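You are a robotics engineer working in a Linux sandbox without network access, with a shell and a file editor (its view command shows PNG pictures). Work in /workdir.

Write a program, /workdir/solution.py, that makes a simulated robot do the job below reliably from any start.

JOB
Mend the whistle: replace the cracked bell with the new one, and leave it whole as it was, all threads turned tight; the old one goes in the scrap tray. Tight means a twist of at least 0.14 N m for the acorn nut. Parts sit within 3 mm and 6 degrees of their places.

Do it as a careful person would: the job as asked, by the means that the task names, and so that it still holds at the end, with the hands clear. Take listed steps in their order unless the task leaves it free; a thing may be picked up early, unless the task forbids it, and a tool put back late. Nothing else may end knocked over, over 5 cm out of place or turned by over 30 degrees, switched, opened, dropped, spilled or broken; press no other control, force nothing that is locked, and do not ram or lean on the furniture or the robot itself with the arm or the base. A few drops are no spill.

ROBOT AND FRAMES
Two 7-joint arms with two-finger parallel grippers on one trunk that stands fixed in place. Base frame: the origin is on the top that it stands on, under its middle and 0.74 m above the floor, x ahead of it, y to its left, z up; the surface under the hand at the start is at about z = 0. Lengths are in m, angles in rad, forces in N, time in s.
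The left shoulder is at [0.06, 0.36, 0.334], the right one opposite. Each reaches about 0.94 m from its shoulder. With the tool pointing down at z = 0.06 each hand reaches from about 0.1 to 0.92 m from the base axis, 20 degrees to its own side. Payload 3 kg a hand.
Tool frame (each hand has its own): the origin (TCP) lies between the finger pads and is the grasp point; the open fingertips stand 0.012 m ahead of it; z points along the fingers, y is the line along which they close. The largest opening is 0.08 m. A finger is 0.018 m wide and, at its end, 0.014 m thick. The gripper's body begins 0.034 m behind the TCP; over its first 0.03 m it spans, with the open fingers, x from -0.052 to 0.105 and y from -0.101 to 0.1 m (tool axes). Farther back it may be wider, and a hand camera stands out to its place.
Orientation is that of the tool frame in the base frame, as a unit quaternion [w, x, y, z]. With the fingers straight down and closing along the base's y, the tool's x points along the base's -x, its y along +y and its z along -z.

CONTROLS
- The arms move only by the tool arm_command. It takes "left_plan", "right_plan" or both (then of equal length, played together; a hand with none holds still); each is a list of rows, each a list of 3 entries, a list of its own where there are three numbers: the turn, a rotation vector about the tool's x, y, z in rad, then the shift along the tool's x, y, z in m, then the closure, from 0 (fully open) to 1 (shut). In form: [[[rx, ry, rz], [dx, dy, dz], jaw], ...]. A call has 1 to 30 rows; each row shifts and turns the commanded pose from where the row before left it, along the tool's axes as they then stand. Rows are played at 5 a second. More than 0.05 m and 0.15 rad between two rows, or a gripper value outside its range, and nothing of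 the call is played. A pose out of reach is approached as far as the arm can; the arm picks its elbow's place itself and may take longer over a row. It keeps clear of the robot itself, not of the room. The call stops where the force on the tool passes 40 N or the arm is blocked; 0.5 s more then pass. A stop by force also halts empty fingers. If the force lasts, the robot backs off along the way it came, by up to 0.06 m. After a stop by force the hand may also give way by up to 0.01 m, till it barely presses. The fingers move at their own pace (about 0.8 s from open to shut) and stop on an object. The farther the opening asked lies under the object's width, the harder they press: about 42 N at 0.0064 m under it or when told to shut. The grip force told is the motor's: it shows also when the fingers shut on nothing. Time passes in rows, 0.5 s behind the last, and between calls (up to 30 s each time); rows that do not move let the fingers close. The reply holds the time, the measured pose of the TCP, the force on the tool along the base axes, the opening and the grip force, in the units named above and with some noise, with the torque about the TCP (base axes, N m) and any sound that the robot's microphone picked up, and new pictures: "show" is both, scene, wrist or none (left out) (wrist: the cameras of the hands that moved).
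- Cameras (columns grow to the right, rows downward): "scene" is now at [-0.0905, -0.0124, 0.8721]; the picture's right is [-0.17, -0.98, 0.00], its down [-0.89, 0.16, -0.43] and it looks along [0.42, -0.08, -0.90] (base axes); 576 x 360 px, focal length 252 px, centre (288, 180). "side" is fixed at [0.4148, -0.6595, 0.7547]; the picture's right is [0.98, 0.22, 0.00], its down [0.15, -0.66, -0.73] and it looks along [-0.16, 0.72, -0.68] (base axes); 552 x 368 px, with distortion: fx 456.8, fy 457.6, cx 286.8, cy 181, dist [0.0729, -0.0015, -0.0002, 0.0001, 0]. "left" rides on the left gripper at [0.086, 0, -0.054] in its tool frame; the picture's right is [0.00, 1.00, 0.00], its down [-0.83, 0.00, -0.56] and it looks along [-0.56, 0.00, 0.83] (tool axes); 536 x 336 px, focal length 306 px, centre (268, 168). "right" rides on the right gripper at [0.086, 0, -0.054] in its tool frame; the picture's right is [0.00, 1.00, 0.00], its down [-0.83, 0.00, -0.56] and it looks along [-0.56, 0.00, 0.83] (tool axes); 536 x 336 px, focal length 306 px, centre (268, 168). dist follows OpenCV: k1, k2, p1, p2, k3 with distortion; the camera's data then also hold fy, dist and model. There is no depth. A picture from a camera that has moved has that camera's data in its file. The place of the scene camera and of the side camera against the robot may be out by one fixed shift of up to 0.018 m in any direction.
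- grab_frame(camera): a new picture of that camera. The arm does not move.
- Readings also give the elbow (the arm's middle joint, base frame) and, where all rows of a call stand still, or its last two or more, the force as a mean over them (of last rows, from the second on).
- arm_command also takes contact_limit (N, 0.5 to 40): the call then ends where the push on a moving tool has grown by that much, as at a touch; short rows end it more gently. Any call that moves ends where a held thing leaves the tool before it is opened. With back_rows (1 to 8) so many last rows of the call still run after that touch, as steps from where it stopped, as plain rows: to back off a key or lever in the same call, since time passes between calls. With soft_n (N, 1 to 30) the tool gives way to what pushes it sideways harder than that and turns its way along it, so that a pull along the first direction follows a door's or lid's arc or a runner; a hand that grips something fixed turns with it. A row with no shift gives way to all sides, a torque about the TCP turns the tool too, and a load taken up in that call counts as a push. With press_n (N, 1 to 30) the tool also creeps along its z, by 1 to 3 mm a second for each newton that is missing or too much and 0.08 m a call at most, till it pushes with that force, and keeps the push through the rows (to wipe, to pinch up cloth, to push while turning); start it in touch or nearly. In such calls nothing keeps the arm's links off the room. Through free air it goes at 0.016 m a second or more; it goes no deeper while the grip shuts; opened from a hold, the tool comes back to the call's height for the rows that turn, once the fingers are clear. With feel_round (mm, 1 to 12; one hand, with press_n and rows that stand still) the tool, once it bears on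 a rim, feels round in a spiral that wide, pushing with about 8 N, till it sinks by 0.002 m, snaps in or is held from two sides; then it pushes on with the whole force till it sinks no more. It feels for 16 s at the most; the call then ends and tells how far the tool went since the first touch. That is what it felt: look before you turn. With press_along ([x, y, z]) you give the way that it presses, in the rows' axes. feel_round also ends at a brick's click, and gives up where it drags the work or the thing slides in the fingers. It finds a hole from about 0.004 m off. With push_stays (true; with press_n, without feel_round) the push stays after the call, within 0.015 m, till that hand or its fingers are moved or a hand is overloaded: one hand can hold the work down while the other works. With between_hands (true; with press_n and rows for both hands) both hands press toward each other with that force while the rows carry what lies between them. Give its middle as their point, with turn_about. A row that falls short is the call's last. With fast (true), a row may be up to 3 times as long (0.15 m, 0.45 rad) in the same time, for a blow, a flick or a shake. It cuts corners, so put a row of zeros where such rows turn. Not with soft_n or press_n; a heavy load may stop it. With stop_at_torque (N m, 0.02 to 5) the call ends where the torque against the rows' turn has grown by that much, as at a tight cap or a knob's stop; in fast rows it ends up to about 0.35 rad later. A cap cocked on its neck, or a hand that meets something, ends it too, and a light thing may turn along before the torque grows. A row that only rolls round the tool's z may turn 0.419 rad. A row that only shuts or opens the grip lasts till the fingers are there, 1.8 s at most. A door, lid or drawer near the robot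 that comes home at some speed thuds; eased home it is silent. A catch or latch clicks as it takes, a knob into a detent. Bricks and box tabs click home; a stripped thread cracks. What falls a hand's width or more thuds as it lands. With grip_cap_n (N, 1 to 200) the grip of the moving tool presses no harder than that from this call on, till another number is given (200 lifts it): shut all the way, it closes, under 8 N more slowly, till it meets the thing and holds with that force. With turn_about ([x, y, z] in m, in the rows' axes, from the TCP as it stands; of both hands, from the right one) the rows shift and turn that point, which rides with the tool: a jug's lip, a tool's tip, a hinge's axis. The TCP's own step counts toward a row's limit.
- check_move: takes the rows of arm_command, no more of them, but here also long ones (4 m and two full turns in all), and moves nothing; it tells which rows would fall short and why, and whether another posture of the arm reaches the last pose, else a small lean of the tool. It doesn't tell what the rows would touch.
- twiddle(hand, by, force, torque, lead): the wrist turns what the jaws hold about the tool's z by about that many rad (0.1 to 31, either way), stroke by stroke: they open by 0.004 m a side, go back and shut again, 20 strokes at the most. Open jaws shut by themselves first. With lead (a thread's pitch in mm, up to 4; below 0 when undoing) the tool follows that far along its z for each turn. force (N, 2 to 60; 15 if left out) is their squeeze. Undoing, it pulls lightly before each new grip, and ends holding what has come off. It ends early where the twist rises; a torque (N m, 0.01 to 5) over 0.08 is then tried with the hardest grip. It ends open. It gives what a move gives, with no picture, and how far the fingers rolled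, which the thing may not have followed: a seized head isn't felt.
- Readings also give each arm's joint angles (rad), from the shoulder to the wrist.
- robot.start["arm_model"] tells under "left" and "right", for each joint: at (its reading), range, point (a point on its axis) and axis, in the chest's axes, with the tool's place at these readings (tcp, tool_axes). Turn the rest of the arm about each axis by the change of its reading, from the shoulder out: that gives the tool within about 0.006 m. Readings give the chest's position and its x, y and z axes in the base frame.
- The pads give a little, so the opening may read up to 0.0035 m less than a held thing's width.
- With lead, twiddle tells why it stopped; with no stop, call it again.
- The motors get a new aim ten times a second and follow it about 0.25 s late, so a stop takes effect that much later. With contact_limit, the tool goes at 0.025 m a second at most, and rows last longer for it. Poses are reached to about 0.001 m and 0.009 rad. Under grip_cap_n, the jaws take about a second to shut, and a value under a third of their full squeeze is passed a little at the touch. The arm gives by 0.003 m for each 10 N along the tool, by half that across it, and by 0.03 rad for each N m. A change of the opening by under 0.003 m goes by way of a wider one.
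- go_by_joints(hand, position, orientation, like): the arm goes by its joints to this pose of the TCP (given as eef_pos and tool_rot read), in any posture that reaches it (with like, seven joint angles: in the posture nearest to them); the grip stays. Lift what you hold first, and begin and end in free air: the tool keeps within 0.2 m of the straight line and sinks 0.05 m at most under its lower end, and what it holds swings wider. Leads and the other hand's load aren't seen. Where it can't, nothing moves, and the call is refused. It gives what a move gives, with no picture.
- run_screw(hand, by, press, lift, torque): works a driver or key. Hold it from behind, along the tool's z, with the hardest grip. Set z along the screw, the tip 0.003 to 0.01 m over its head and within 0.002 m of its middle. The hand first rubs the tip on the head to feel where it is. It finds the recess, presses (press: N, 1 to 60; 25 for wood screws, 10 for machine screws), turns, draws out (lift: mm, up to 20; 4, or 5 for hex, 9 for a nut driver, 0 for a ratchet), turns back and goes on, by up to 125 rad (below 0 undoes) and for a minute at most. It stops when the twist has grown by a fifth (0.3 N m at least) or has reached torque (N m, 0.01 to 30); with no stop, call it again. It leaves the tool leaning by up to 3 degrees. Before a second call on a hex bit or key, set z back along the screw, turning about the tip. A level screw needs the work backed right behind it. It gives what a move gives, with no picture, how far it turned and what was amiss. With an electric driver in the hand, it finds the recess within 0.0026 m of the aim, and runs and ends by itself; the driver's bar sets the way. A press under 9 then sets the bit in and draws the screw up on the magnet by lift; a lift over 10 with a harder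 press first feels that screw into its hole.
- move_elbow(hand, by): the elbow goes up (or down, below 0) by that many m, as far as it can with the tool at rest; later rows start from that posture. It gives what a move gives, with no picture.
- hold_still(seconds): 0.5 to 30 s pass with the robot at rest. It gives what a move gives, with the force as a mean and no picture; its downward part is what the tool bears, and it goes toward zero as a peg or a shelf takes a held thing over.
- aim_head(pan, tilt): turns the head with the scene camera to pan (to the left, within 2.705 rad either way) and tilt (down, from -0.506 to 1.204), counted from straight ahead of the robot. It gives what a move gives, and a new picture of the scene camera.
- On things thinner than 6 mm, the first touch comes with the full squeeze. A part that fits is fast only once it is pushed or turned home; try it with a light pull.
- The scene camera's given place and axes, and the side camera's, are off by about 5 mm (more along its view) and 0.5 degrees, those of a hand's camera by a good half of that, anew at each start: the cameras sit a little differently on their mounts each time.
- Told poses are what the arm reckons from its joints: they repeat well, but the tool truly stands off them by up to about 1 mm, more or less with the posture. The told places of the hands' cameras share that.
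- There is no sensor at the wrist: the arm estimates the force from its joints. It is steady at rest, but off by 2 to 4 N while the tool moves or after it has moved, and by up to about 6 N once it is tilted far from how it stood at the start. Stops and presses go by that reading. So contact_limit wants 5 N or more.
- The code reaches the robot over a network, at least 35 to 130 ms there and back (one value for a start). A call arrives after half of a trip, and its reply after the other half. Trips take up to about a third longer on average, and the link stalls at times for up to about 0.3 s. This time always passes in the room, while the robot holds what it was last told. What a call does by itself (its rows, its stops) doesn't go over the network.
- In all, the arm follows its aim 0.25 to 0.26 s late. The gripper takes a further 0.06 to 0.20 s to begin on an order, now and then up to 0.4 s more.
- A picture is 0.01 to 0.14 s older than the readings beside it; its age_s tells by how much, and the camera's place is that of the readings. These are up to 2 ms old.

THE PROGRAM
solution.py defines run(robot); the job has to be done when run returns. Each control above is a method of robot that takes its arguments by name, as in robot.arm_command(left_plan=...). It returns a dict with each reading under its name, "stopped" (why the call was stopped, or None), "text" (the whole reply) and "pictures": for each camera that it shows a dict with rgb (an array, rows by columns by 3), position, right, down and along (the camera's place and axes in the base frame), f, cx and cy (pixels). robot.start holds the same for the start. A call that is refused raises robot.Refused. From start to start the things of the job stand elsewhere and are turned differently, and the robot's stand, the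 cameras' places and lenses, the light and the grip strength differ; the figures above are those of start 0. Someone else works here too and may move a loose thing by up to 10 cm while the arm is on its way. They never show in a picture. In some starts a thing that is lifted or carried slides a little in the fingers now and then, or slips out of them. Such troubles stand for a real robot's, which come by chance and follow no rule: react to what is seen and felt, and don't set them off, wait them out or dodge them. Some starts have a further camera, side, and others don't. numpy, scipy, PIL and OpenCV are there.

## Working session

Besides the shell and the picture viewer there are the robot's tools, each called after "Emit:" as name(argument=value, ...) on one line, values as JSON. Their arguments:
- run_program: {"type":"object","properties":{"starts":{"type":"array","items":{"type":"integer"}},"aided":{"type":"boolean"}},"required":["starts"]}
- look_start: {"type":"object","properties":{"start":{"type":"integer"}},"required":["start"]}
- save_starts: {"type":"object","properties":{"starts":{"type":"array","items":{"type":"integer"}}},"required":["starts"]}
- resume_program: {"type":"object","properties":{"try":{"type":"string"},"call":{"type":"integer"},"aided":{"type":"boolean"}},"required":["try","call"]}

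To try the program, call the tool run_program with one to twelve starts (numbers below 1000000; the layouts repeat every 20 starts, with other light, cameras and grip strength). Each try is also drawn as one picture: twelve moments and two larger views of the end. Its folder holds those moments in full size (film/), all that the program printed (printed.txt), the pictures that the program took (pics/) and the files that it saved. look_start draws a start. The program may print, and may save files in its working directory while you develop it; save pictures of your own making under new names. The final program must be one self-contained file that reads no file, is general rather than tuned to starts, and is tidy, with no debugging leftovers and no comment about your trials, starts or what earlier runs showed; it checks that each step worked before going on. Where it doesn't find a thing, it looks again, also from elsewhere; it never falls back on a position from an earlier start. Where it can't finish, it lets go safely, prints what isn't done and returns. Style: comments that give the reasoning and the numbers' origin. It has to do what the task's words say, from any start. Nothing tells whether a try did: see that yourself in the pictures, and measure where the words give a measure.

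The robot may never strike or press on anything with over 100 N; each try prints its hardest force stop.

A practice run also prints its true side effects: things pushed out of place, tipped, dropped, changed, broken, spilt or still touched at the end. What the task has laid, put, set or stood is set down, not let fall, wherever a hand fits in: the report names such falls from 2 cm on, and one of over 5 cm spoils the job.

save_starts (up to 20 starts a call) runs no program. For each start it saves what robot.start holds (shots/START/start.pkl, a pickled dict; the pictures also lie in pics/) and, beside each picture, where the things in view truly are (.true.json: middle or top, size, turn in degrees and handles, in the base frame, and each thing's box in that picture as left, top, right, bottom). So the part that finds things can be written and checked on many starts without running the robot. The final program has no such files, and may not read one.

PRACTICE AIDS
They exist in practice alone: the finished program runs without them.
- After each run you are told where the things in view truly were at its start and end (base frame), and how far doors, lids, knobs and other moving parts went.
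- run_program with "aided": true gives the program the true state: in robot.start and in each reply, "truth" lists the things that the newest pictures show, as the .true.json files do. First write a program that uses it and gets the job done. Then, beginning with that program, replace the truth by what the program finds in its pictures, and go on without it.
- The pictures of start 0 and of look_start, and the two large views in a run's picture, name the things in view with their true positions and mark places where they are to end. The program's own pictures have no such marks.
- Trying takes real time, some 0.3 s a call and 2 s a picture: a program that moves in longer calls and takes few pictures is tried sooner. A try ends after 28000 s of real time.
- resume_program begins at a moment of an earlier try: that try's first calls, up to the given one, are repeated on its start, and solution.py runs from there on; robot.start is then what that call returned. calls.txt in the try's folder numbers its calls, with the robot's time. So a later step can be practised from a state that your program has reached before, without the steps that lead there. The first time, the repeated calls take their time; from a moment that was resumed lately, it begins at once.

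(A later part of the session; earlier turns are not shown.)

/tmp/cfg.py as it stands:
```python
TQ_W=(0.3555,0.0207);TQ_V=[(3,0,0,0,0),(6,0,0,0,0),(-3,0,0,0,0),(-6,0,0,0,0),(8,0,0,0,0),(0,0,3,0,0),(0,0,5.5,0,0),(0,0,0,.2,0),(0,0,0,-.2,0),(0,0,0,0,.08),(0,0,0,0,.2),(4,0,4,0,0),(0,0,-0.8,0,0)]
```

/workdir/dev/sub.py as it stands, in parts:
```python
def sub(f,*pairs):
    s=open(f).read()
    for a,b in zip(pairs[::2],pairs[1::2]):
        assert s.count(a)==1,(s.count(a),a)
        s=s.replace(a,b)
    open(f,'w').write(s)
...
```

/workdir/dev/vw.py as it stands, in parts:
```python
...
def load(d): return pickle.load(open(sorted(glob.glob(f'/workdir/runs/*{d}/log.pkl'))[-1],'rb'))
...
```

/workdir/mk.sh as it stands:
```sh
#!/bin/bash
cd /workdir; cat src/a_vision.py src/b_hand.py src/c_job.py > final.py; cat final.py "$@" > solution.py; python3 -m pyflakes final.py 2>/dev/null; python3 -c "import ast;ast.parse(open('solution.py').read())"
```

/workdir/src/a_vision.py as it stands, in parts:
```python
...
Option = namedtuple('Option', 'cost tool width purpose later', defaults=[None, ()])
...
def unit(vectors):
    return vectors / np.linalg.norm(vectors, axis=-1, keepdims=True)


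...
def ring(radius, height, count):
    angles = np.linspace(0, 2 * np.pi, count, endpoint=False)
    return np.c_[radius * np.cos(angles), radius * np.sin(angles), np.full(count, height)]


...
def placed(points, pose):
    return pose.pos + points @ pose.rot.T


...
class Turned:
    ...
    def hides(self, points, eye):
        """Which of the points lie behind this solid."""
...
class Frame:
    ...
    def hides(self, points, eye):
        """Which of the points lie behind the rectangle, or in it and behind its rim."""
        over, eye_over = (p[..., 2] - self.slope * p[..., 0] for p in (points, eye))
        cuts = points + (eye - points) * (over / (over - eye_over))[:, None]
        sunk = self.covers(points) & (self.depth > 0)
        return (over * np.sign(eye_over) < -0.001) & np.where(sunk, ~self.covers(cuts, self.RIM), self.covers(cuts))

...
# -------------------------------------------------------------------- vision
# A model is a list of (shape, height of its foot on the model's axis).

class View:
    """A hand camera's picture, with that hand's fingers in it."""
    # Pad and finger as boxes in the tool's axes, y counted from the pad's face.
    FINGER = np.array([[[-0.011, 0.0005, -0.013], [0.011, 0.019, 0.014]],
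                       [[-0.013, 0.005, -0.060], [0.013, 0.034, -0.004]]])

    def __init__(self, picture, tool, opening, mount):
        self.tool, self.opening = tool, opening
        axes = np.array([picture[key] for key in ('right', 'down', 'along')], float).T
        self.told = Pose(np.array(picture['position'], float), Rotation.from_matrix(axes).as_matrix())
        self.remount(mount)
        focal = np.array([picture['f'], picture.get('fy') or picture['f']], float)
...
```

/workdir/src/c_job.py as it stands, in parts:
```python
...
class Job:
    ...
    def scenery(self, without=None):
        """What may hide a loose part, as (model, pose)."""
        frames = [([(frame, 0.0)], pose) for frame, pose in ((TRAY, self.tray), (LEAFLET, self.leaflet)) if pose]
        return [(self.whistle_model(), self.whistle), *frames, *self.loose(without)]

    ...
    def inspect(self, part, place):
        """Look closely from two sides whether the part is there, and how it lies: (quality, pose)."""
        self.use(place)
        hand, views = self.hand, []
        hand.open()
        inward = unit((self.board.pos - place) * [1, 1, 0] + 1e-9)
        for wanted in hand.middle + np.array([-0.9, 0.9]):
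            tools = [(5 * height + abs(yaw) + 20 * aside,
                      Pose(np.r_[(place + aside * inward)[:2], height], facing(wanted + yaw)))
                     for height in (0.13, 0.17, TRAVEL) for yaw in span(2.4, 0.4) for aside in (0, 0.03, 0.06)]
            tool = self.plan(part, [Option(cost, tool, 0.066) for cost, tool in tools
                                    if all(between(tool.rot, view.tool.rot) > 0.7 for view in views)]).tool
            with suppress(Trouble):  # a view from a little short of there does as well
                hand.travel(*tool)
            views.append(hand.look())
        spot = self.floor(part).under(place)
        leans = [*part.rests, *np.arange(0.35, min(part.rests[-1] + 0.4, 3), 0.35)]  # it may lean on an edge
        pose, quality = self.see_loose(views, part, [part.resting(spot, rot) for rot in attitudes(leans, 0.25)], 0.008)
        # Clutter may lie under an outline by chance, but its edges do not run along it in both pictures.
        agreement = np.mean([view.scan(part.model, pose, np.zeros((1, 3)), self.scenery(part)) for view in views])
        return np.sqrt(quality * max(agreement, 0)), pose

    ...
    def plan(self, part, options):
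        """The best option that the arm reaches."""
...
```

View /tmp/a.png

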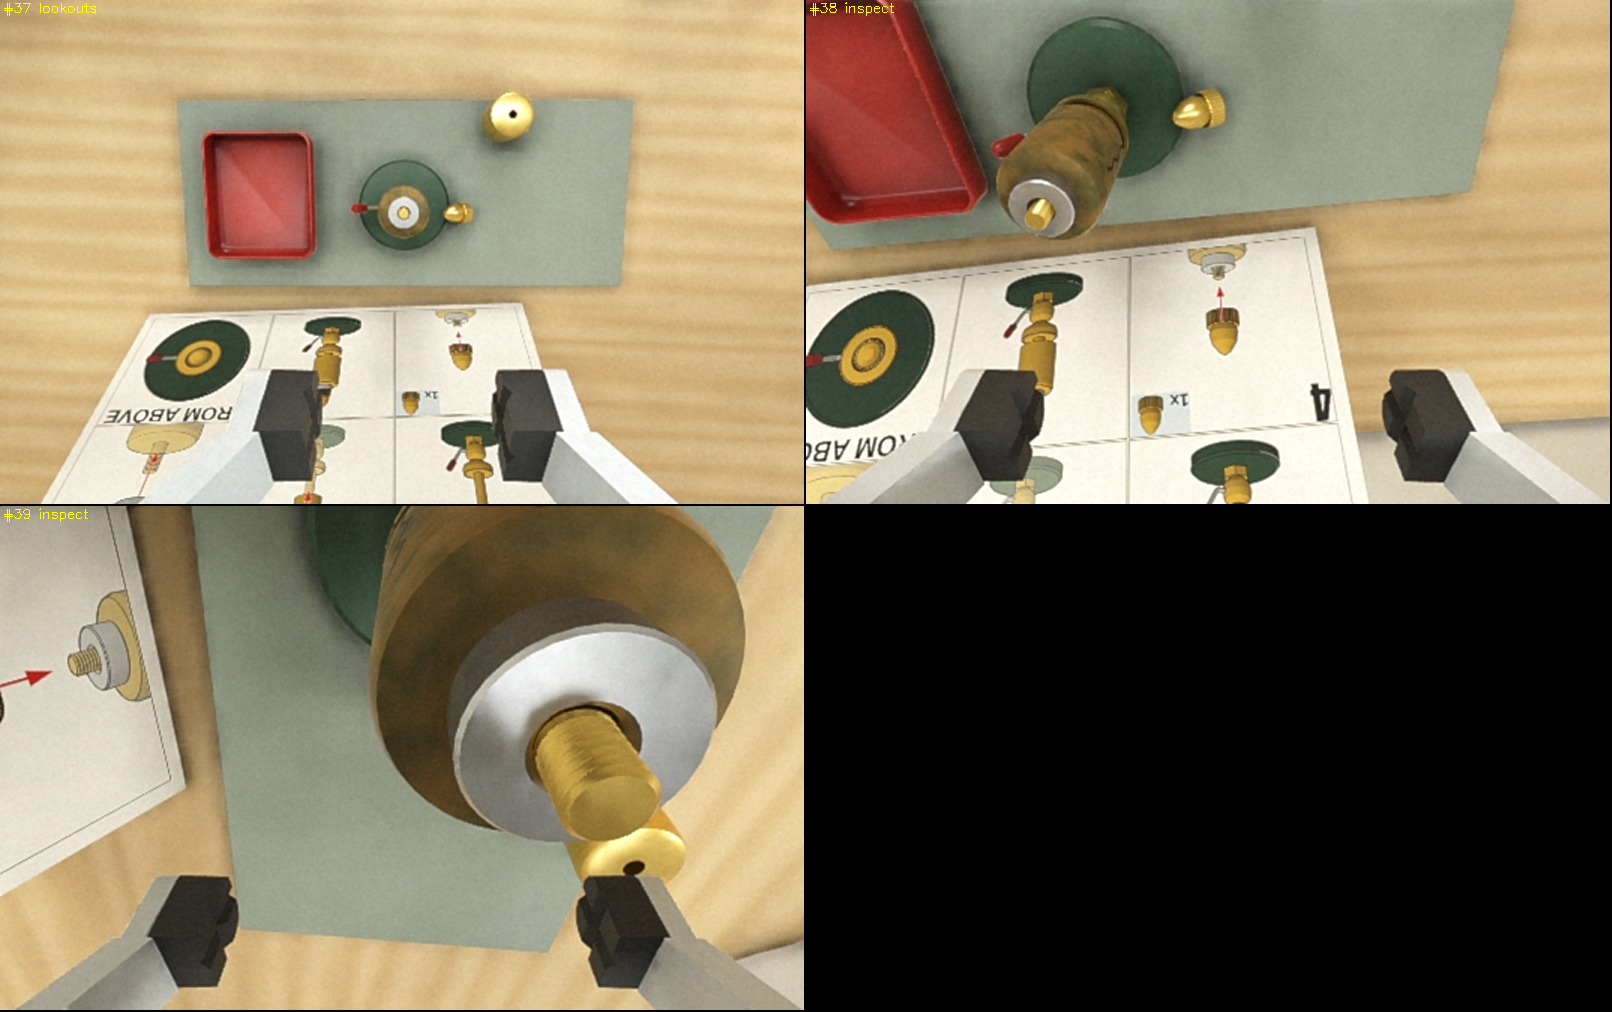

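```bash
cd /workdir && grep -n "unhidden" src/a_vision.py src/b_hand.py src/c_job.py dev/*.py; cat dev/sub.py; cat dev/res.py; sed -n 1,200p dev/probe.py; grep -n "" runs/076_start219/calls.txt | awk -F'[: ]+' '{print}' | grep -n " 31[0-4]\.\| 30[5-9]\." | head -20
```

```text
src/a_vision.py:306:    def unhidden(self, points, things):
src/a_vision.py:316:        return self.inside(self.project(points)) & ~self.behind_fingers(points) & self.unhidden(points, others)
src/a_vision.py:347:        front = self.unhidden(points, [(model, pose)])
dev/sight.py:15:    vis=v.unhidden(c[None],j.scenery(part))[0]
def sub(f,*pairs):
    s=open(f).read()
    for a,b in zip(pairs[::2],pairs[1::2]):
        assert s.count(a)==1,(s.count(a),a)
        s=s.replace(a,b)
    open(f,'w').write(s)
A,B,C=('/workdir/src/'+n for n in('a_vision.py','b_hand.py','c_job.py'))

# ---- resume with the job's state from an earlier log
_init=Job.__init__
def __init__(s,robot):
    _init(s,robot);L=pickle.load(open('/workdir/runs/%s/log.pkl'%RES_RUN,'rb'))[:RES_LOOK+1];st=[e for e in L if 'state' in e][-1]['state']
    for k in('whistle','board','tray','leaflet'): setattr(s,k,st[k] and Pose(*st[k]))
    s.lever=st['lever'];N={p.name:p for p in s.parts};s.stack=[N[n] for n in st['stack']];s.home=s.whistle.pos
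    for n,p in st['parts'].items(): N[n].pose=p and Pose(*p)
    for h in s.hands:
        E=[e for e in L if e['hand']==h.name]
        if E: h.mount=E[-1]['mount'];h.camera=(E[-1]['pic']['position']-E[-1]['pos'])@E[-1]['rot']
    s.hand=s.hands[L[-1]['hand']=='left'];s.hand.closure=1-s.hand.opening/.08;s.hands[L[-1]['hand']!='left'].parked=True;RES_FIX(s)
Job.__init__=__init__
_wk=Job.work;_n=[0]
def work(s):
    _n[0]+=1
    if _n[0]>RES_STEPS: return True
    return _wk(s)
Job.work=work


# ======== development probe (not part of the program)
import sys,pickle,traceback
np.set_printoptions(precision=1,suppress=True,linewidth=200)
_LOG=open('dbg.txt','w');_J=[None];_T={};_V=[];_R=[None];_Q=[0]
def _p(*a): print('%.0f'%(_R[0]['t'] if _R[0] else 0),*a,file=_LOG,flush=True)
_NAMES={id(BODY):'whistle body',id(COLLAR):'lock collar',id(NUT):'acorn nut',id(BELL):'bell',id(BOARD):'whistle board',id(TRAY):'scrap tray',id(LEAFLET):'leaflet'}
_fit=fit
def fit(views,model,pose,slack,*a,**k):
    r=_fit(views,model,pose,slack,*a,**k)
    if _Q[0] or sys._getframe(1).f_code.co_name=='<genexpr>': return r
    f=sys._getframe(1);f=f.f_back if f.f_code.co_name=='locate' else f
    s,z=model[0];n=_NAMES[id(s)];c=r[0].pos+r[0].rot[:,2]*(z+s.height/2)+(np.array([0,-.001,0]) if s is BODY else 0)
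    ts=[t for m,t in _T.items() if n in m];e=''
    if ts: t=min(ts,key=lambda t:np.linalg.norm(c-t['centre']));e='err %s tilt %.0f/%s'%((c-t['centre'])*1e3,np.degrees(tilt(r[0].rot)),t['tilt'])
    _p('   fit #%d'%(len(_V)-1),f.f_code.co_name,n,'q %.2f'%r[1],c*1e3,e);return r
_follow=Hand.follow
def follow(s,poses,**o):
    try: return _follow(s,poses,**o)
    finally:
        r=_R[0]=s.reading;_T.update({t['name']:t for t in r.get('truth',[]) if 'centre' in t})
        snd=[l for l in r['text'].split('\n') if any(w in l.lower() for w in('sound','hear','thud','crack','click')) and 'truth' not in l and 'cracked bell' not in l]
        if r['stopped'] or snd: _p('   stop',s.pose.pos*1e3,(r['stopped'] or '')[:60],snd,'F',r[s.name+'_force'])
Hand.follow=follow
_look=Hand.look
def look(s):
    v=_look(s);_V.append(dict(tag=sys._getframe(1).f_code.co_name,hand=s.name,pic=s.reading['pictures'][s.name],truth=s.reading.get('truth'),pos=s.pose.pos,rot=s.pose.rot,width=s.opening,mount=v.mount));return v
Hand.look=look
def _trace(name):
    f=getattr(Job,name)
    def g(s,*a,**k):
        _p(name,*[x.name for x in a if isinstance(x,Part)],s.hand.name if s.hand else '')
        try: r=f(s,*a,**k)
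        except Trouble as t: _p('  !',name,t);raise
        if name=='wind_back' and _T: _p('  rise %.2f'%(r*1e3),'rel',(_T['acorn nut']['yaw']-_T['whistle body']['yaw']+180)%360-180,'body',_T['whistle body']['yaw']+90,(s.whistle.pos-s.home)[:2]*1e3)
        if name in('take',): _p('  hold',s.hand.hold.pos*1e3,s.hand.opening,s.hand.reading[s.hand.name+'_finger_force'])
        if name=='inspect': _p('  -> %.2f'%r[0])
        if name in('comes_free','catch_thread','has_followed'): _p('  ->',r,s.hand.reading[s.hand.name+'_force'])
        return r
    setattr(Job,name,g)
for _n in('survey','find','calibrate','check_stem','pick_from_stem','pick_loose','take','set_down','thread_on','catch_thread','comes_free','wind_back','tighten','unscrew','recover','let_go','inspect','has_followed','look_over','put_on','put_away','finish','draw_out'): _trace(_n)
_plan=Job.plan
def plan(s,part,options):
    o=_plan(s,part,options);_p('  plan',sys._getframe(1).f_code.co_name,'cost %.1f'%o.cost,o.tool.pos*1e3,'yaw %.0f lean %.0f'%(np.degrees(yaw_of(o.tool.rot)),np.degrees(np.arcsin(o.tool.rot[2,0]))),'%.2f'%o.purpose[2] if o.purpose else '',len(o.later));return o
Job.plan=plan
_sl=Job.see_loose
def see_loose(s,views,part,poses,*a):
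    _Q[0]=1;r=_sl(s,views,part,poses,*a);_Q[0]=0;c=part.middle(r[0]);t=_T.get(part.name)
    _p('   fit #%d'%(len(_V)-1),sys._getframe(1).f_code.co_name,part.name,'q %.2f'%r[1],c*1e3,'err %s tilt %.0f/%s'%((c-t['centre'])*1e3,np.degrees(tilt(r[0].rot)),t['tilt']) if t else '')
    _V[-1]['state']=dict(part=part.name,stack=[p.name for p in s.stack],lever=s.lever,**{k:getattr(s,k) and tuple(getattr(s,k)) for k in('whistle','board','tray','leaflet')},parts={p.name:p.pose and tuple(p.pose) for p in s.parts});return r
Job.see_loose=see_loose
_screw=Hand.screw
def screw(s,axis,angle,*a,**k):
    r=_screw(s,axis,angle,*a,**k)
    e=rotvec(s.pose.rot.T@s.aim.rot);d=(s.pose.pos-s.aim.pos)*1e3
    if np.linalg.norm(e)>0.03 or np.linalg.norm(d)>2.2: _p('  short stroke',np.degrees(e),d,s.reading[s.name+'_joint angles'])
    return r
Hand.screw=screw;_TW=True
_run=run
def run(robot):
    try: _run(robot)
    except Exception: traceback.print_exc(file=sys.stdout)
    finally: pickle.dump(_V,open('log.pkl','wb'))
_go=Hand.go
def go(s,*a,**k):
    try: return _go(s,*a,**k)
    except Trouble as t:
        _p('  ! go',sys._getframe(1).f_code.co_name,s.name,s.pose.pos*1e3,'to',a[0]*1e3,s.reading[s.name+'_joint angles'],s.reading['text'].split('\n')[0][:150]);raise
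Hand.go=go
_tp=Hand.take_posture
def take_posture(s,*a):
    b=s.reading[s.name+'_joint angles'];r=_tp(s,*a);_p('   posture',s.name,np.array(b),np.array(s.reading[s.name+'_joint angles']),r);return r
Hand.take_posture=take_posture
_ce=View.crown_evidence
def crown_evidence(s,pose,others):
    r=_ce(s,pose,others)
    if sys._getframe(4).f_code.co_name!='sightings':
        _p('   crown',r,[('%.2f %.0f/%.0f'%(g*unit(s.eye-pose.pos-pose.rot[:,2]*h)@pose.rot[:,2],s.colours(placed(ring(.001,h,12),pose))[0].min(),np.quantile(s.colours(placed(ring(.009,h,12),pose))[0],.2))) for h,g in((BELL.height,1),(0,-1))])
    return r
View.crown_evidence=crown_evidence
234:234:234 305.1 s arm_command
235:235:235 306.4 s arm_command
236:236:236 310.0 s hold_still
237:237:237 310.8 s arm_command
238:238:238 310.8 s check_move
239:239:239 311.9 s arm_command
240:240:240 313.7 s arm_command
241:241:241 314.4 s arm_command
```

```bash
cd /workdir && cp -r src src_bak_1540 && cd dev && python3 - <<'EOF'
from sub import *
sub(A,'''    def unhidden(self, points, things):
        """Which points no thing (model, pose) stands in front of."""
        clear = np.ones(len(points), bool)
        for model, (pos, rot) in things:
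            for shape, foot in model:
                base = pos + rot[:, 2] * foot
                clear[clear] = ~shape.hides((points[clear] - base) @ rot, (self.eye - base) @ rot)
        return clear

''','',
'& self.unhidden(points, others)','& unhidden(points, others, self.eye)',
'self.unhidden(points, [(model, pose)])','unhidden(points, [(model, pose)], self.eye)',
'''# A model is a list of (shape, height of its foot on the model's axis).

''','''# A model is a list of (shape, height of its foot on the model's axis).

def unhidden(points, things, eye):
    """Which points no thing (model, pose) stands in front of."""
    clear = np.ones(len(points), bool)
    for model, (pos, rot) in things:
        for shape, foot in model:
            base = pos + rot[:, 2] * foot
            clear[clear] = ~shape.hides((points[clear] - base) @ rot, (eye - base) @ rot)
    return clear


''')
sub(C,'''        inward = unit((self.board.pos - place) * [1, 1, 0] + 1e-9)
        for wanted''','''        inward = unit((self.board.pos - place) * [1, 1, 0] + 1e-9)
        around, others = place + ring(part.shape.radius, 0, 8), self.scenery(part)

        def hidden(tool):
            """The share of that place which the camera would not see, as from behind the whistle."""
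            return 1 - unhidden(around, others, placed(hand.camera, tool)).mean()

        for wanted''',
'''            tool = self.plan(part, [Option(cost, tool, 0.066) for cost, tool in tools''',
'''            tool = self.plan(part, [Option(cost + 5 * hidden(tool), tool, 0.066) for cost, tool in tools''',
'''np.zeros((1, 3)), self.scenery(part)) for view in views])''','''np.zeros((1, 3)), others) for view in views])''')
EOF
cd /workdir; awk 'length>120' src/a_vision.py src/b_hand.py src/c_job.py
echo "RES_RUN='076_start219';RES_LOOK=37;RES_STEPS=6;RES_FIX=lambda s:s.nut.lose(np.array([0.378,0.19,0.24]))" > /tmp/cfg.py; ./mk.sh dev/probe.py /tmp/cfg.py dev/res.py; python3 - <<'EOF'
import sys;sys.path[:0]=['/workdir/dev']
from vw import *
L=load('076_start219');print(L[37]['state'])
EOF
```

```text
{'part': 'acorn nut', 'stack': ['cracked bell', 'lock collar'], 'lever': array([[-0.  , -0.04,  0.07],
       [-0.  , -0.04,  0.07],
       [ 0.  , -0.04,  0.07]]), 'whistle': (array([0.36, 0.07, 0.01]), array([[1., 0., 0.],
       [0., 1., 0.],
       [0., 0., 1.]])), 'board': (array([0.35, 0.07, 0.01]), array([[ 1.  , -0.01,  0.  ],
       [ 0.01,  1.  ,  0.  ],
       [ 0.  ,  0.  ,  1.  ]])), 'tray': (array([ 0.35, -0.08,  0.04]), array([[ 1., -0.,  0.],
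       [ 0.,  1.,  0.],
       [ 0.,  0.,  1.]])), 'leaflet': (array([ 0.57, -0.01,  0.13]), array([[ 1.  , -0.04,  0.  ],
       [ 0.04,  1.  ,  0.  ],
       [ 0.  ,  0.  ,  1.  ]])), 'parts': {'acorn nut': None, 'lock collar': (array([0.36, 0.07, 0.14]), array([[1., 0., 0.],
       [0., 1., 0.],
       [0., 0., 1.]])), 'cracked bell': (array([0.36, 0.07, 0.09]), array([[1., 0., 0.],
       [0., 1., 0.],
       [0., 0., 1.]])), 'new bell': (array([0.27, 0.17, 0.01]), array([[1., 0., 0.],
       [0., 1., 0.],
       [0., 0., 1.]]))}}
```

Emit:
resume_program(try="076_start219", call=239, aided=true)

```text
start 219: the program ran to its end; ended at 576 s after 147 calls; force stops 0; side effects: none; picture: runs/077_start219/film.png
truly, at the start (base frame, m): new bell middle [0.273, 0.172, 0.036], turned -57.0 degrees; lock collar middle [0.36, 0.07, 0.147], turned -90.0 degrees; acorn nut middle [0.36, 0.07, 0.167], turned -90.0 degrees; cracked bell middle [0.36, 0.07, 0.116], turned -90.0 degrees; scrap tray top [0.35, -0.08, 0.013], turned 90.0 degrees; leaflet middle [0.573, -0.005, 0.133], turned -88.0 degrees; scrap tray middle [0.35, -0.08, 0.023], turned -90.0 degrees; whistle body middle [0.36, 0.069, 0.085], turned -90.0 degrees; whistle board middle [0.35, 0.07, 0.005], turned -90.0 degrees
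truly, at the end (base frame, m): new bell middle [0.273, 0.172, 0.036], turned -57.0 degrees; lock collar middle [0.394, 0.207, 0.014], turned -67.0 degrees; acorn nut middle [0.368, 0.141, 0.024], turned -124.0 degrees; cracked bell middle [0.351, -0.078, 0.04], turned -67.0 degrees; scrap tray top [0.35, -0.08, 0.013], turned 90.0 degrees
The whistle is mended.
```

```bash
cd /workdir; cut -c1-200 runs/077_start219/dbg.txt | grep -v "sightings\|crown" | head -120
```

```text
0 find acorn nut right
315 inspect acorn nut right
326   plan inspect cost 1.1 [366.9 123.4 172.4] yaw -6 lean 0  0
334   plan inspect cost 1.2 [366.9 123.4 170. ] yaw 120 lean 0  0
344    fit #2 inspect acorn nut q 0.91 [368.  123.   26.1] err [0.  0.  0.1] tilt 58/58
344   -> 0.85
344 put_away lock collar right
344 pick_from_stem lock collar right
344 check_stem lock collar right
354    fit #3 see_whistle whistle body q 0.82 [359.9  68.3  84.2] err [-0.1 -0.7 -0.8] tilt 0/0
354    fit #3 see_on_stem lock collar q 0.86 [359.9  69.3 148.2] err [-0.1  0.3  0.2] tilt 0/0
362 take lock collar right
364    fit #4 see_resting_load lock collar q 0.54 [360.1  70.2 148.2] err [0.1 0.2 0.2] tilt 0/0
364   hold [-0.6  0.  13. ] 0.0232 20.3
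364 comes_free right
369   -> True [0.4, 0.2, -2.9]
370 set_down right
370   plan set_down cost 0.3 [393.3 205.7  22. ] yaw 23 lean 0 0.00 0
384    fit #5 see_load lock collar q 0.46 [393.3 206.5  43.3] err [-0.7  0.5  0.3] tilt 0/0
384    fit #5 see_load lock collar q 0.63 [393.3 206.4  43. ] err [-0.7  0.4 -0. ] tilt 1/0
384    fit #5 see_load lock collar q 0.62 [393.3 206.4  43. ] err [-0.7  0.4 -0. ] tilt 1/0
387    stop [393.3 207.   22.6] stopped in row 9 (right hand): the force on the tool changed [] F [0.5, -0.4, -2.2]
387 let_go right
388 has_followed lock collar right
389    fit #6 has_followed lock collar q 0.77 [394.2 207.5  13.6] err [ 0.2  0.5 -0.4] tilt 1/0
389   -> False [0.5, -0.3, -2.4]
393    fit #7 set_down lock collar q 0.76 [394.  207.6  13.5] err [-0.   0.6 -0.5] tilt 0/0
393 put_away cracked bell right
393 pick_from_stem cracked bell right
393 check_stem cracked bell right
401    fit #8 see_whistle whistle body q 0.83 [360.2  68.6  84.2] err [ 0.2 -0.4 -0.8] tilt 0/0
401    fit #8 see_on_stem bell q 0.83 [360.2  69.4 115.8] err [ 0.2  0.4 -0.2] tilt 0/0
410 take cracked bell right
412    fit #9 see_resting_load bell q 0.74 [360.   69.6 115.8] err [-0.   0.6 -0.2] tilt 0/0
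412   hold [ 0.6  0.1 42.7] 0.0418 19.9
412 comes_free right
417   -> True [0.4, 1.4, -3.9]
420 set_down right
420   plan set_down cost 0.0 [350.4 -78.1  55.7] yaw 23 lean -0 0.00 0
425    fit #10 see_frame scrap tray q 0.99 [349.3 -80.1  37. ] err [-0.7 -0.1 14. ] tilt 0/0
433    fit #11 see_load bell q 0.77 [349.7 -78.6  70.5] err [-0.3  0.4 -0.5] tilt 0/0
433    fit #11 see_load bell q 0.80 [349.7 -78.6  70.7] err [-0.3  0.4 -0.3] tilt 0/0
433    fit #11 see_load bell q 0.80 [349.7 -78.6  70.7] err [-0.3  0.4 -0.3] tilt 0/0
436    stop [351.1 -77.8  55.7] stopped in row 9 (right hand): the force on the tool changed [] F [1.8, 0.6, -2.0]
436 let_go right
437 has_followed cracked bell right
438    fit #12 has_followed bell q 0.74 [350.4 -78.1  40.5] err [-0.6 -0.1  0.5] tilt 0/0
438   -> False [1.4, 0.3, -2.2]
442    fit #13 set_down cracked bell q 0.86 [351.  -78.1  40. ] err [-0.  -0.1 -0. ] tilt 0/0
442 draw_out acorn nut right
442   plan draw_out cost 0.6 [369.7 124.8  40.6] yaw 46 lean 11  0
463    stop [370.2 125.1  47.9] stopped in row 23 (right hand): the force on the tool change [] F [-0.9, 0.5, -1.0]
476 survey right
480    fit #14 see_frame scrap tray q 0.74 [350.8 -78.7  37. ] err [ 0.8  1.3 14. ] tilt 0/0
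480 find acorn nut right
480 check_stem acorn nut right
487    fit #15 see_whistle whistle body q 0.77 [360.2  68.5  84.2] err [ 0.2 -0.5 -0.8] tilt 0/0
487    fit #15 see_on_stem acorn nut q 0.11 [360.2  69.5 175.7] err [ -7.8 -71.5 151.7] tilt 0/0
487    fit #15 see_on_stem acorn nut q 0.29 [361.3  76.  174. ] err [ -6.7 -65.  150. ] tilt 31/0
493 inspect acorn nut right
509    posture right [-0.4  0.1 -0.8  1.8  0.   1.3 -0.2] [ 0.7 -0.1 -1.8  1.8 -0.1  1.3 -0. ] None
509    posture left [ 0.7 -0.1 -1.8  1.9 -0.1  1.3 -0.1] [-1.1  0.  -0.   1.9 -0.   1.2 -0.1] None
520 calibrate left
525    fit #17 see_whistle whistle body q 0.82 [360.9  71.5  84.2] err [ 0.9  2.5 -0.8] tilt 0/0
541    fit #20 calibrate whistle body q 0.86 [360.2  68.7  84.2] err [ 0.2 -0.3 -0.8] tilt 0/0
542   plan inspect cost 0.7 [367.3 141.9 130. ] yaw -97 lean 0  0
551   plan inspect cost 1.1 [367.3 141.9 130. ] yaw 29 lean 0  0
563    fit #22 inspect acorn nut q 0.90 [367.9 141.3  24. ] err [-0.1  0.3 -0. ] tilt 0/0
563   -> 0.86
563 finish left
```

```bash
cd /workdir; ./mk.sh; cmp final.py solution.py && echo same; python3 -m pyflakes solution.py; awk 'length>120' solution.py; wc -l solution.py; grep -n "truth\|open(\|pickle" solution.py | grep -v "hand.open(\|def open"
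```

```text
same
1676 solution.py
python3.13: No module named pyflakes
```

Emit:
run_program(starts=[1010,1011,1012,1013,1014,1015,1016,1017,1018,1019], aided=false)

```text
start 1010: the program ran to its end; ended at 902 s after 692 calls; force stops 0; side effects: none; picture: runs/078_start1010/film.png
truly, at the start (base frame, m): new bell middle [0.211, 0.24, 0.036], turned 125.0 degrees; lock collar middle [0.26, 0.07, 0.147], turned -90.0 degrees; acorn nut middle [0.26, 0.07, 0.167], turned -90.0 degrees; cracked bell middle [0.26, 0.07, 0.116], turned -90.0 degrees; leaflet middle [0.511, 0.142, 0.133], turned -91.0 degrees; whistle body middle [0.26, 0.069, 0.085], turned -90.0 degrees
truly, at the end (base frame, m): new bell middle [0.258, 0.069, 0.116], turned 109.0 degrees; lock collar middle [0.258, 0.069, 0.147], turned -69.0 degrees; acorn nut middle [0.258, 0.069, 0.167], turned 18.0 degrees; cracked bell middle [0.251, -0.08, 0.04], turned -68.0 degrees
Trouble: the lock collar is not where it was.
The whistle is mended.

start 1011: the program ran to its end; ended at 931 s after 693 calls; force stops 0; side effects: none; picture: runs/078_start1011/film.png
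truly, at the start (base frame, m): new bell middle [0.281, 0.283, 0.036], turned -159.0 degrees; lock collar middle [0.36, 0.12, 0.147], turned -90.0 degrees; acorn nut middle [0.36, 0.12, 0.167], turned -90.0 degrees; cracked bell middle [0.36, 0.12, 0.116], turned -90.0 degrees; scrap tray top [0.35, -0.03, 0.013], turned 90.0 degrees; leaflet middle [0.593, 0.022, 0.133], turned -93.0 degrees; scrap tray middle [0.35, -0.03, 0.023], turned -90.0 degrees; whistle body middle [0.36, 0.119, 0.085], turned -90.0 degrees; whistle board middle [0.35, 0.12, 0.005], turned -90.0 degrees
truly, at the end (base frame, m): new bell middle [0.36, 0.121, 0.116], turned 174.0 degrees; lock collar middle [0.36, 0.121, 0.147], turned -47.0 degrees; acorn nut middle [0.361, 0.121, 0.167], turned 7.0 degrees; cracked bell middle [0.349, -0.028, 0.04], turned -67.0 degrees; scrap tray top [0.35, -0.03, 0.013], turned 90.0 degrees
The whistle is mended.

start 1012: the program ran to its end; ended at 1286 s after 836 calls; force stops 0; side effects: none; picture: runs/078_start1012/film.png
truly, at the start (base frame, m): new bell middle [0.341, 0.152, 0.036], turned 153.0 degrees; lock collar middle [0.26, 0.02, 0.147], turned -90.0 degrees; acorn nut middle [0.26, 0.02, 0.167], turned -90.0 degrees; cracked bell middle [0.26, 0.02, 0.116], turned -90.0 degrees; scrap tray top [0.25, -0.13, 0.013], turned 90.0 degrees; leaflet middle [0.511, -0.029, 0.133], turned -89.0 degrees; scrap tray middle [0.25, -0.13, 0.023], turned -90.0 degrees
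truly, at the end (base frame, m): new bell middle [0.26, 0.019, 0.116], turned 129.0 degrees; lock collar middle [0.26, 0.019, 0.147], turned -104.0 degrees; acorn nut middle [0.26, 0.02, 0.167], turned -62.0 degrees; cracked bell middle [0.251, -0.129, 0.04], turned -67.0 degrees; scrap tray top [0.25, -0.13, 0.013], turned 90.0 degrees
Trouble: the acorn nut slipped out of the fingers.
The whistle is mended.

start 1013: the program ran to its end; ended at 862 s after 680 calls; force stops 0; side effects: none; picture: runs/078_start1013/film.png
truly, at the start (base frame, m): new bell middle [0.268, 0.256, 0.036], turned 159.0 degrees; lock collar middle [0.21, 0.07, 0.147], turned -90.0 degrees; acorn nut middle [0.21, 0.07, 0.167], turned -90.0 degrees; cracked bell middle [0.21, 0.07, 0.116], turned -90.0 degrees; scrap tray top [0.2, -0.08, 0.013], turned 90.0 degrees; leaflet middle [0.43, 0.178, 0.133], turned -93.0 degrees; whistle body middle [0.21, 0.069, 0.085], turned -90.0 degrees
truly, at the end (base frame, m): new bell middle [0.209, 0.07, 0.116], turned 133.0 degrees; lock collar middle [0.21, 0.07, 0.147], turned -89.0 degrees; acorn nut middle [0.209, 0.07, 0.167], turned -19.0 degrees; cracked bell middle [0.2, -0.078, 0.04], turned -62.0 degrees
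The whistle is mended.

start 1014: the program ran to its end; ended at 865 s after 663 calls; force stops 0; side effects: none; picture: runs/078_start1014/film.png
truly, at the start (base frame, m): new bell middle [0.224, 0.23, 0.036], turned 146.0 degrees; lock collar middle [0.26, 0.07, 0.147], turned -90.0 degrees; acorn nut middle [0.26, 0.07, 0.167], turned -90.0 degrees; cracked bell middle [0.26, 0.07, 0.116], turned -90.0 degrees; scrap tray top [0.25, -0.08, 0.013], turned 90.0 degrees; leaflet middle [0.481, 0.079, 0.133], turned -93.0 degrees
truly, at the end (base frame, m): new bell middle [0.259, 0.069, 0.116], turned 119.0 degrees; lock collar middle [0.259, 0.069, 0.147], turned -93.0 degrees; acorn nut middle [0.259, 0.069, 0.167], turned 24.0 degrees; cracked bell middle [0.25, -0.08, 0.04], turned -66.0 degrees; scrap tray top [0.25, -0.08, 0.013], turned 90.0 degrees
The whistle is mended.

start 1015: the program ran to its end; ended at 817 s after 645 calls; force stops 0; side effects: none; picture: runs/078_start1015/film.png
truly, at the start (base frame, m): new bell middle [0.303, 0.24, 0.036], turned 79.0 degrees; lock collar middle [0.26, 0.07, 0.147], turned -90.0 degrees; acorn nut middle [0.26, 0.07, 0.167], turned -90.0 degrees; cracked bell middle [0.26, 0.07, 0.116], turned -90.0 degrees; scrap tray top [0.25, -0.08, 0.013], turned 90.0 degrees; leaflet middle [0.517, -0.037, 0.133], turned -91.0 degrees; whistle body middle [0.26, 0.069, 0.085], turned -90.0 degrees; whistle board middle [0.25, 0.07, 0.005], turned -90.0 degrees
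truly, at the end (base frame, m): new bell middle [0.26, 0.069, 0.116], turned 54.0 degrees; lock collar middle [0.26, 0.07, 0.147], turned -88.0 degrees; acorn nut middle [0.26, 0.07, 0.167], turned -74.0 degrees; cracked bell middle [0.252, -0.078, 0.04], turned -66.0 degrees; scrap tray top [0.25, -0.08, 0.013], turned 90.0 degrees
The whistle is mended.

start 1016: the program ran to its end; ended at 1116 s after 742 calls; force stops 0; side effects: none; picture: runs/078_start1016/film.png
truly, at the start (base frame, m): new bell middle [0.224, 0.187, 0.036], turned -13.0 degrees; lock collar middle [0.26, 0.07, 0.147], turned -90.0 degrees; acorn nut middle [0.26, 0.07, 0.167], turned -90.0 degrees; cracked bell middle [0.26, 0.07, 0.116], turned -90.0 degrees; scrap tray top [0.25, -0.08, 0.013], turned 90.0 degrees; leaflet middle [0.517, 0.062, 0.133], turned -88.0 degrees; scrap tray middle [0.25, -0.08, 0.023], turned -90.0 degrees; whistle body middle [0.26, 0.069, 0.085], turned -90.0 degrees
truly, at the end (base frame, m): new bell middle [0.26, 0.07, 0.116], turned -54.0 degrees; lock collar middle [0.259, 0.07, 0.147], turned -38.0 degrees; acorn nut middle [0.259, 0.07, 0.167], turned -63.0 degrees; cracked bell middle [0.249, -0.079, 0.04], turned -65.0 degrees; scrap tray top [0.25, -0.08, 0.013], turned 90.0 degrees
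Trouble: the new bell slipped out of the fingers.
Trouble: the new bell slipped out of the fingers.
The whistle is mended.

start 1017: the program ran to its end; ended at 848 s after 665 calls; force stops 0; side effects: none; picture: runs/078_start1017/film.png
truly, at the start (base frame, m): new bell middle [0.233, 0.224, 0.036], turned 81.0 degrees; lock collar middle [0.21, 0.07, 0.147], turned -90.0 degrees; acorn nut middle [0.21, 0.07, 0.167], turned -90.0 degrees; cracked bell middle [0.21, 0.07, 0.116], turned -90.0 degrees; scrap tray top [0.2, -0.08, 0.013], turned 90.0 degrees; leaflet middle [0.465, 0.143, 0.133], turned -92.0 degrees; whistle body middle [0.21, 0.069, 0.085], turned -90.0 degrees
truly, at the end (base frame, m): new bell middle [0.21, 0.07, 0.116], turned 56.0 degrees; lock collar middle [0.21, 0.07, 0.147], turned -153.0 degrees; acorn nut middle [0.21, 0.07, 0.167], turned 94.0 degrees; cracked bell middle [0.201, -0.081, 0.04], turned -47.0 degrees; scrap tray top [0.2, -0.08, 0.013], turned 90.0 degrees
The whistle is mended.

start 1018: the program ran to its end; ended at 887 s after 641 calls; force stops 0; side effects: none; picture: runs/078_start1018/film.png
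truly, at the start (base frame, m): new bell middle [0.316, 0.064, 0.036], turned -131.0 degrees; lock collar middle [0.31, -0.03, 0.147], turned -90.0 degrees; acorn nut middle [0.31, -0.03, 0.167], turned -90.0 degrees; cracked bell middle [0.31, -0.03, 0.116], turned -90.0 degrees; scrap tray top [0.3, -0.18, 0.013], turned 90.0 degrees; leaflet middle [0.544, 0.067, 0.133], turned -96.0 degrees
truly, at the end (base frame, m): new bell middle [0.309, -0.03, 0.116], turned -163.0 degrees; lock collar middle [0.309, -0.03, 0.147], turned -116.0 degrees; acorn nut middle [0.309, -0.03, 0.167], turned 24.0 degrees; cracked bell middle [0.3, -0.179, 0.04], turned -66.0 degrees; scrap tray top [0.3, -0.18, 0.013], turned 90.0 degrees
Trouble: the new bell is not where it was.
The whistle is mended.

start 1019: the program ran to its end; ended at 1026 s after 729 calls; force stops 0; side effects: none; picture: runs/078_start1019/film.png
truly, at the start (base frame, m): new bell middle [0.273, 0.172, 0.036], turned -57.0 degrees; lock collar middle [0.36, 0.07, 0.147], turned -90.0 degrees; acorn nut middle [0.36, 0.07, 0.167], turned -90.0 degrees; cracked bell middle [0.36, 0.07, 0.116], turned -90.0 degrees; scrap tray top [0.35, -0.08, 0.013], turned 90.0 degrees; leaflet middle [0.573, -0.005, 0.133], turned -88.0 degrees; scrap tray middle [0.35, -0.08, 0.023], turned -90.0 degrees
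truly, at the end (base frame, m): new bell middle [0.359, 0.07, 0.116], turned -84.0 degrees; lock collar middle [0.359, 0.07, 0.147], turned -83.0 degrees; acorn nut middle [0.359, 0.07, 0.167], turned -3.0 degrees; cracked bell middle [0.349, -0.078, 0.04], turned -66.0 degrees; scrap tray top [0.35, -0.08, 0.013], turned 90.0 degrees
Trouble: the acorn nut slipped out of the fingers.
The whistle is mended.
```

View /workdir/runs/078_start1016/film.png

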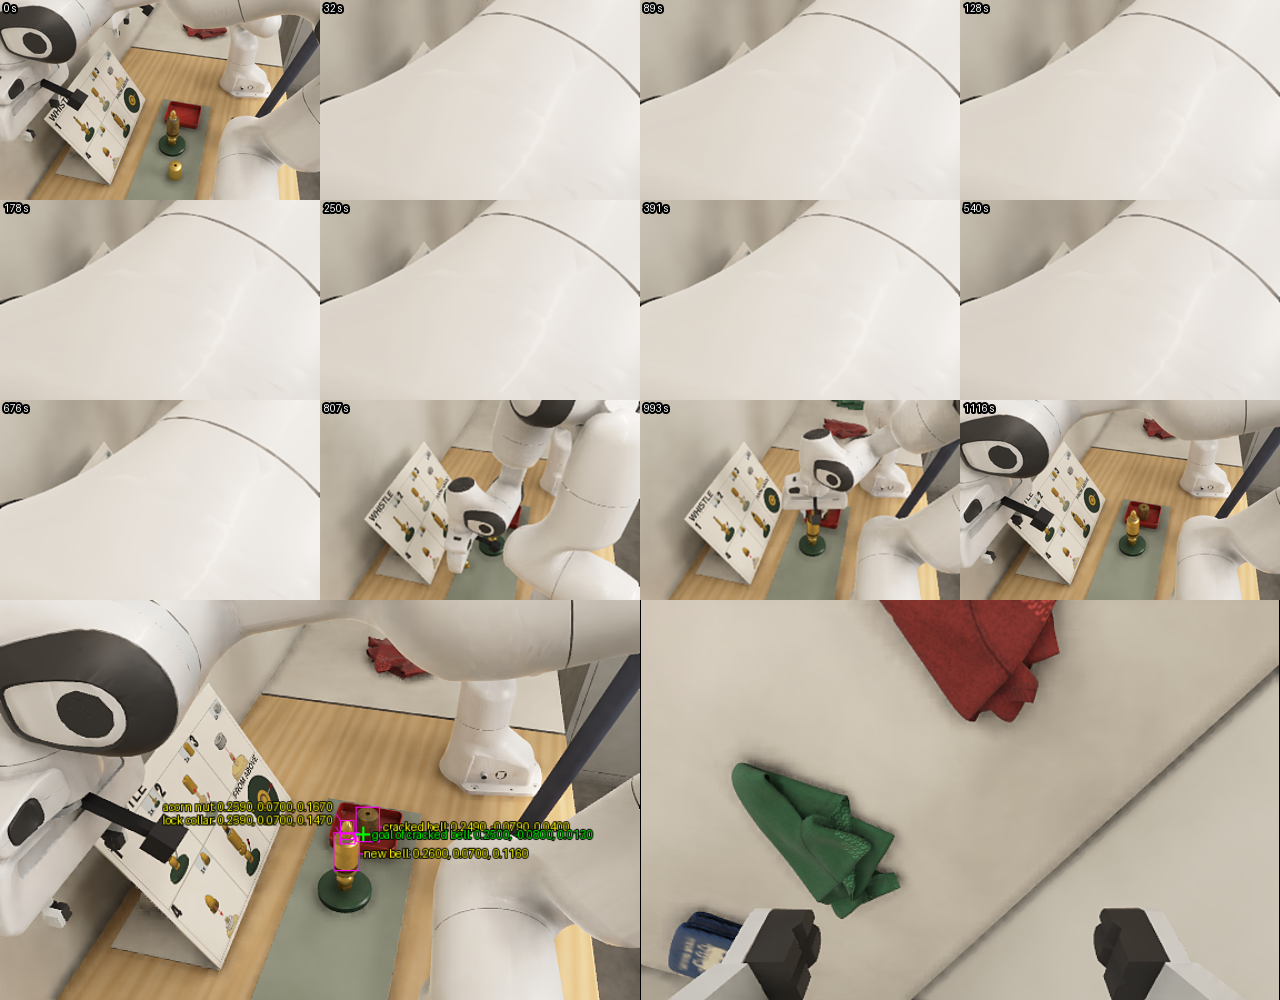

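```bash
cd /workdir; cp solution.py good_078.py; ls -lt dev | head -40
```

```text
total 164
-rw-r--r-- 1 agent agent   931 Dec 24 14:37 res.py
-rw-r--r-- 1 agent agent  1407 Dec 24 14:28 tq6.py
-rw-r--r-- 1 agent agent  1388 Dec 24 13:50 tq5.py
-rw-r--r-- 1 agent agent  1526 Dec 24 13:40 tq4.py
-rw-r--r-- 1 agent agent  1369 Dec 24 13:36 tq3.py
-rw-r--r-- 1 agent agent  1242 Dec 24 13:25 tq2.py
-rw-r--r-- 1 agent agent  1272 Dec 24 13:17 tq.py
-rw-r--r-- 1 agent agent   920 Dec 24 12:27 z2.py
-rw-r--r-- 1 agent agent  5164 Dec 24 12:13 probe.py
-rw-r--r-- 1 agent agent  1178 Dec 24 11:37 sight.py
-rw-r--r-- 1 agent agent  1093 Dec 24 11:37 sight_data.py
-rw-r--r-- 1 agent agent   730 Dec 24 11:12 z.py
-rw-r--r-- 1 agent agent  2480 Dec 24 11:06 ins3.py
-rw-r--r-- 1 agent agent   885 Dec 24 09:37 rise2.py
-rw-r--r-- 1 agent agent  1247 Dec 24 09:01 slip.py
-rw-r--r-- 1 agent agent  1540 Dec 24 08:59 rise.py
-rw-r--r-- 1 agent agent  1373 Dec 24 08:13 ins2.py
-rw-r--r-- 1 agent agent  1396 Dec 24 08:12 ins.py
-rw-r--r-- 1 agent agent   902 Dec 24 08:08 reg.py
-rw-r--r-- 1 agent agent  1966 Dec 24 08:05 sight2.py
-rw-r--r-- 1 agent agent   871 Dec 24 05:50 y.py
-rwxr-xr-x 1 agent agent   219 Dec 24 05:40 e2.sh
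-rwxr-xr-x 1 agent agent   397 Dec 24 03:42 ev.sh
-rw-r--r-- 1 agent agent  1141 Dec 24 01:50 touch2.py
-rw-r--r-- 1 agent agent  1796 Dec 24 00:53 touch.py
-rw-r--r-- 1 agent agent  2271 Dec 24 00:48 mc.py
-rw-r--r-- 1 agent agent  1111 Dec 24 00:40 x.py
-rw-r--r-- 1 agent agent   251 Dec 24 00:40 sub.py
-rw-r--r-- 1 agent agent  2028 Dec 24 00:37 vw.py
-rw-r--r-- 1 agent agent  1271 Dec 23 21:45 sum.py
-rw-r--r-- 1 agent agent  1364 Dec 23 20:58 surv.py
-rw-r--r-- 1 agent agent  1599 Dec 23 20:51 inh.py
-rw-r--r-- 1 agent agent  4567 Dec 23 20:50 prof2.py
-rw-r--r-- 1 agent agent  1562 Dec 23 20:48 prof.py
-rw-r--r-- 1 agent agent   517 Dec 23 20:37 log.py
-rw-r--r-- 1 agent agent 11821 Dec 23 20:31 aided.py
-rw-r--r-- 1 agent agent  3364 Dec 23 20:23 base.py
```

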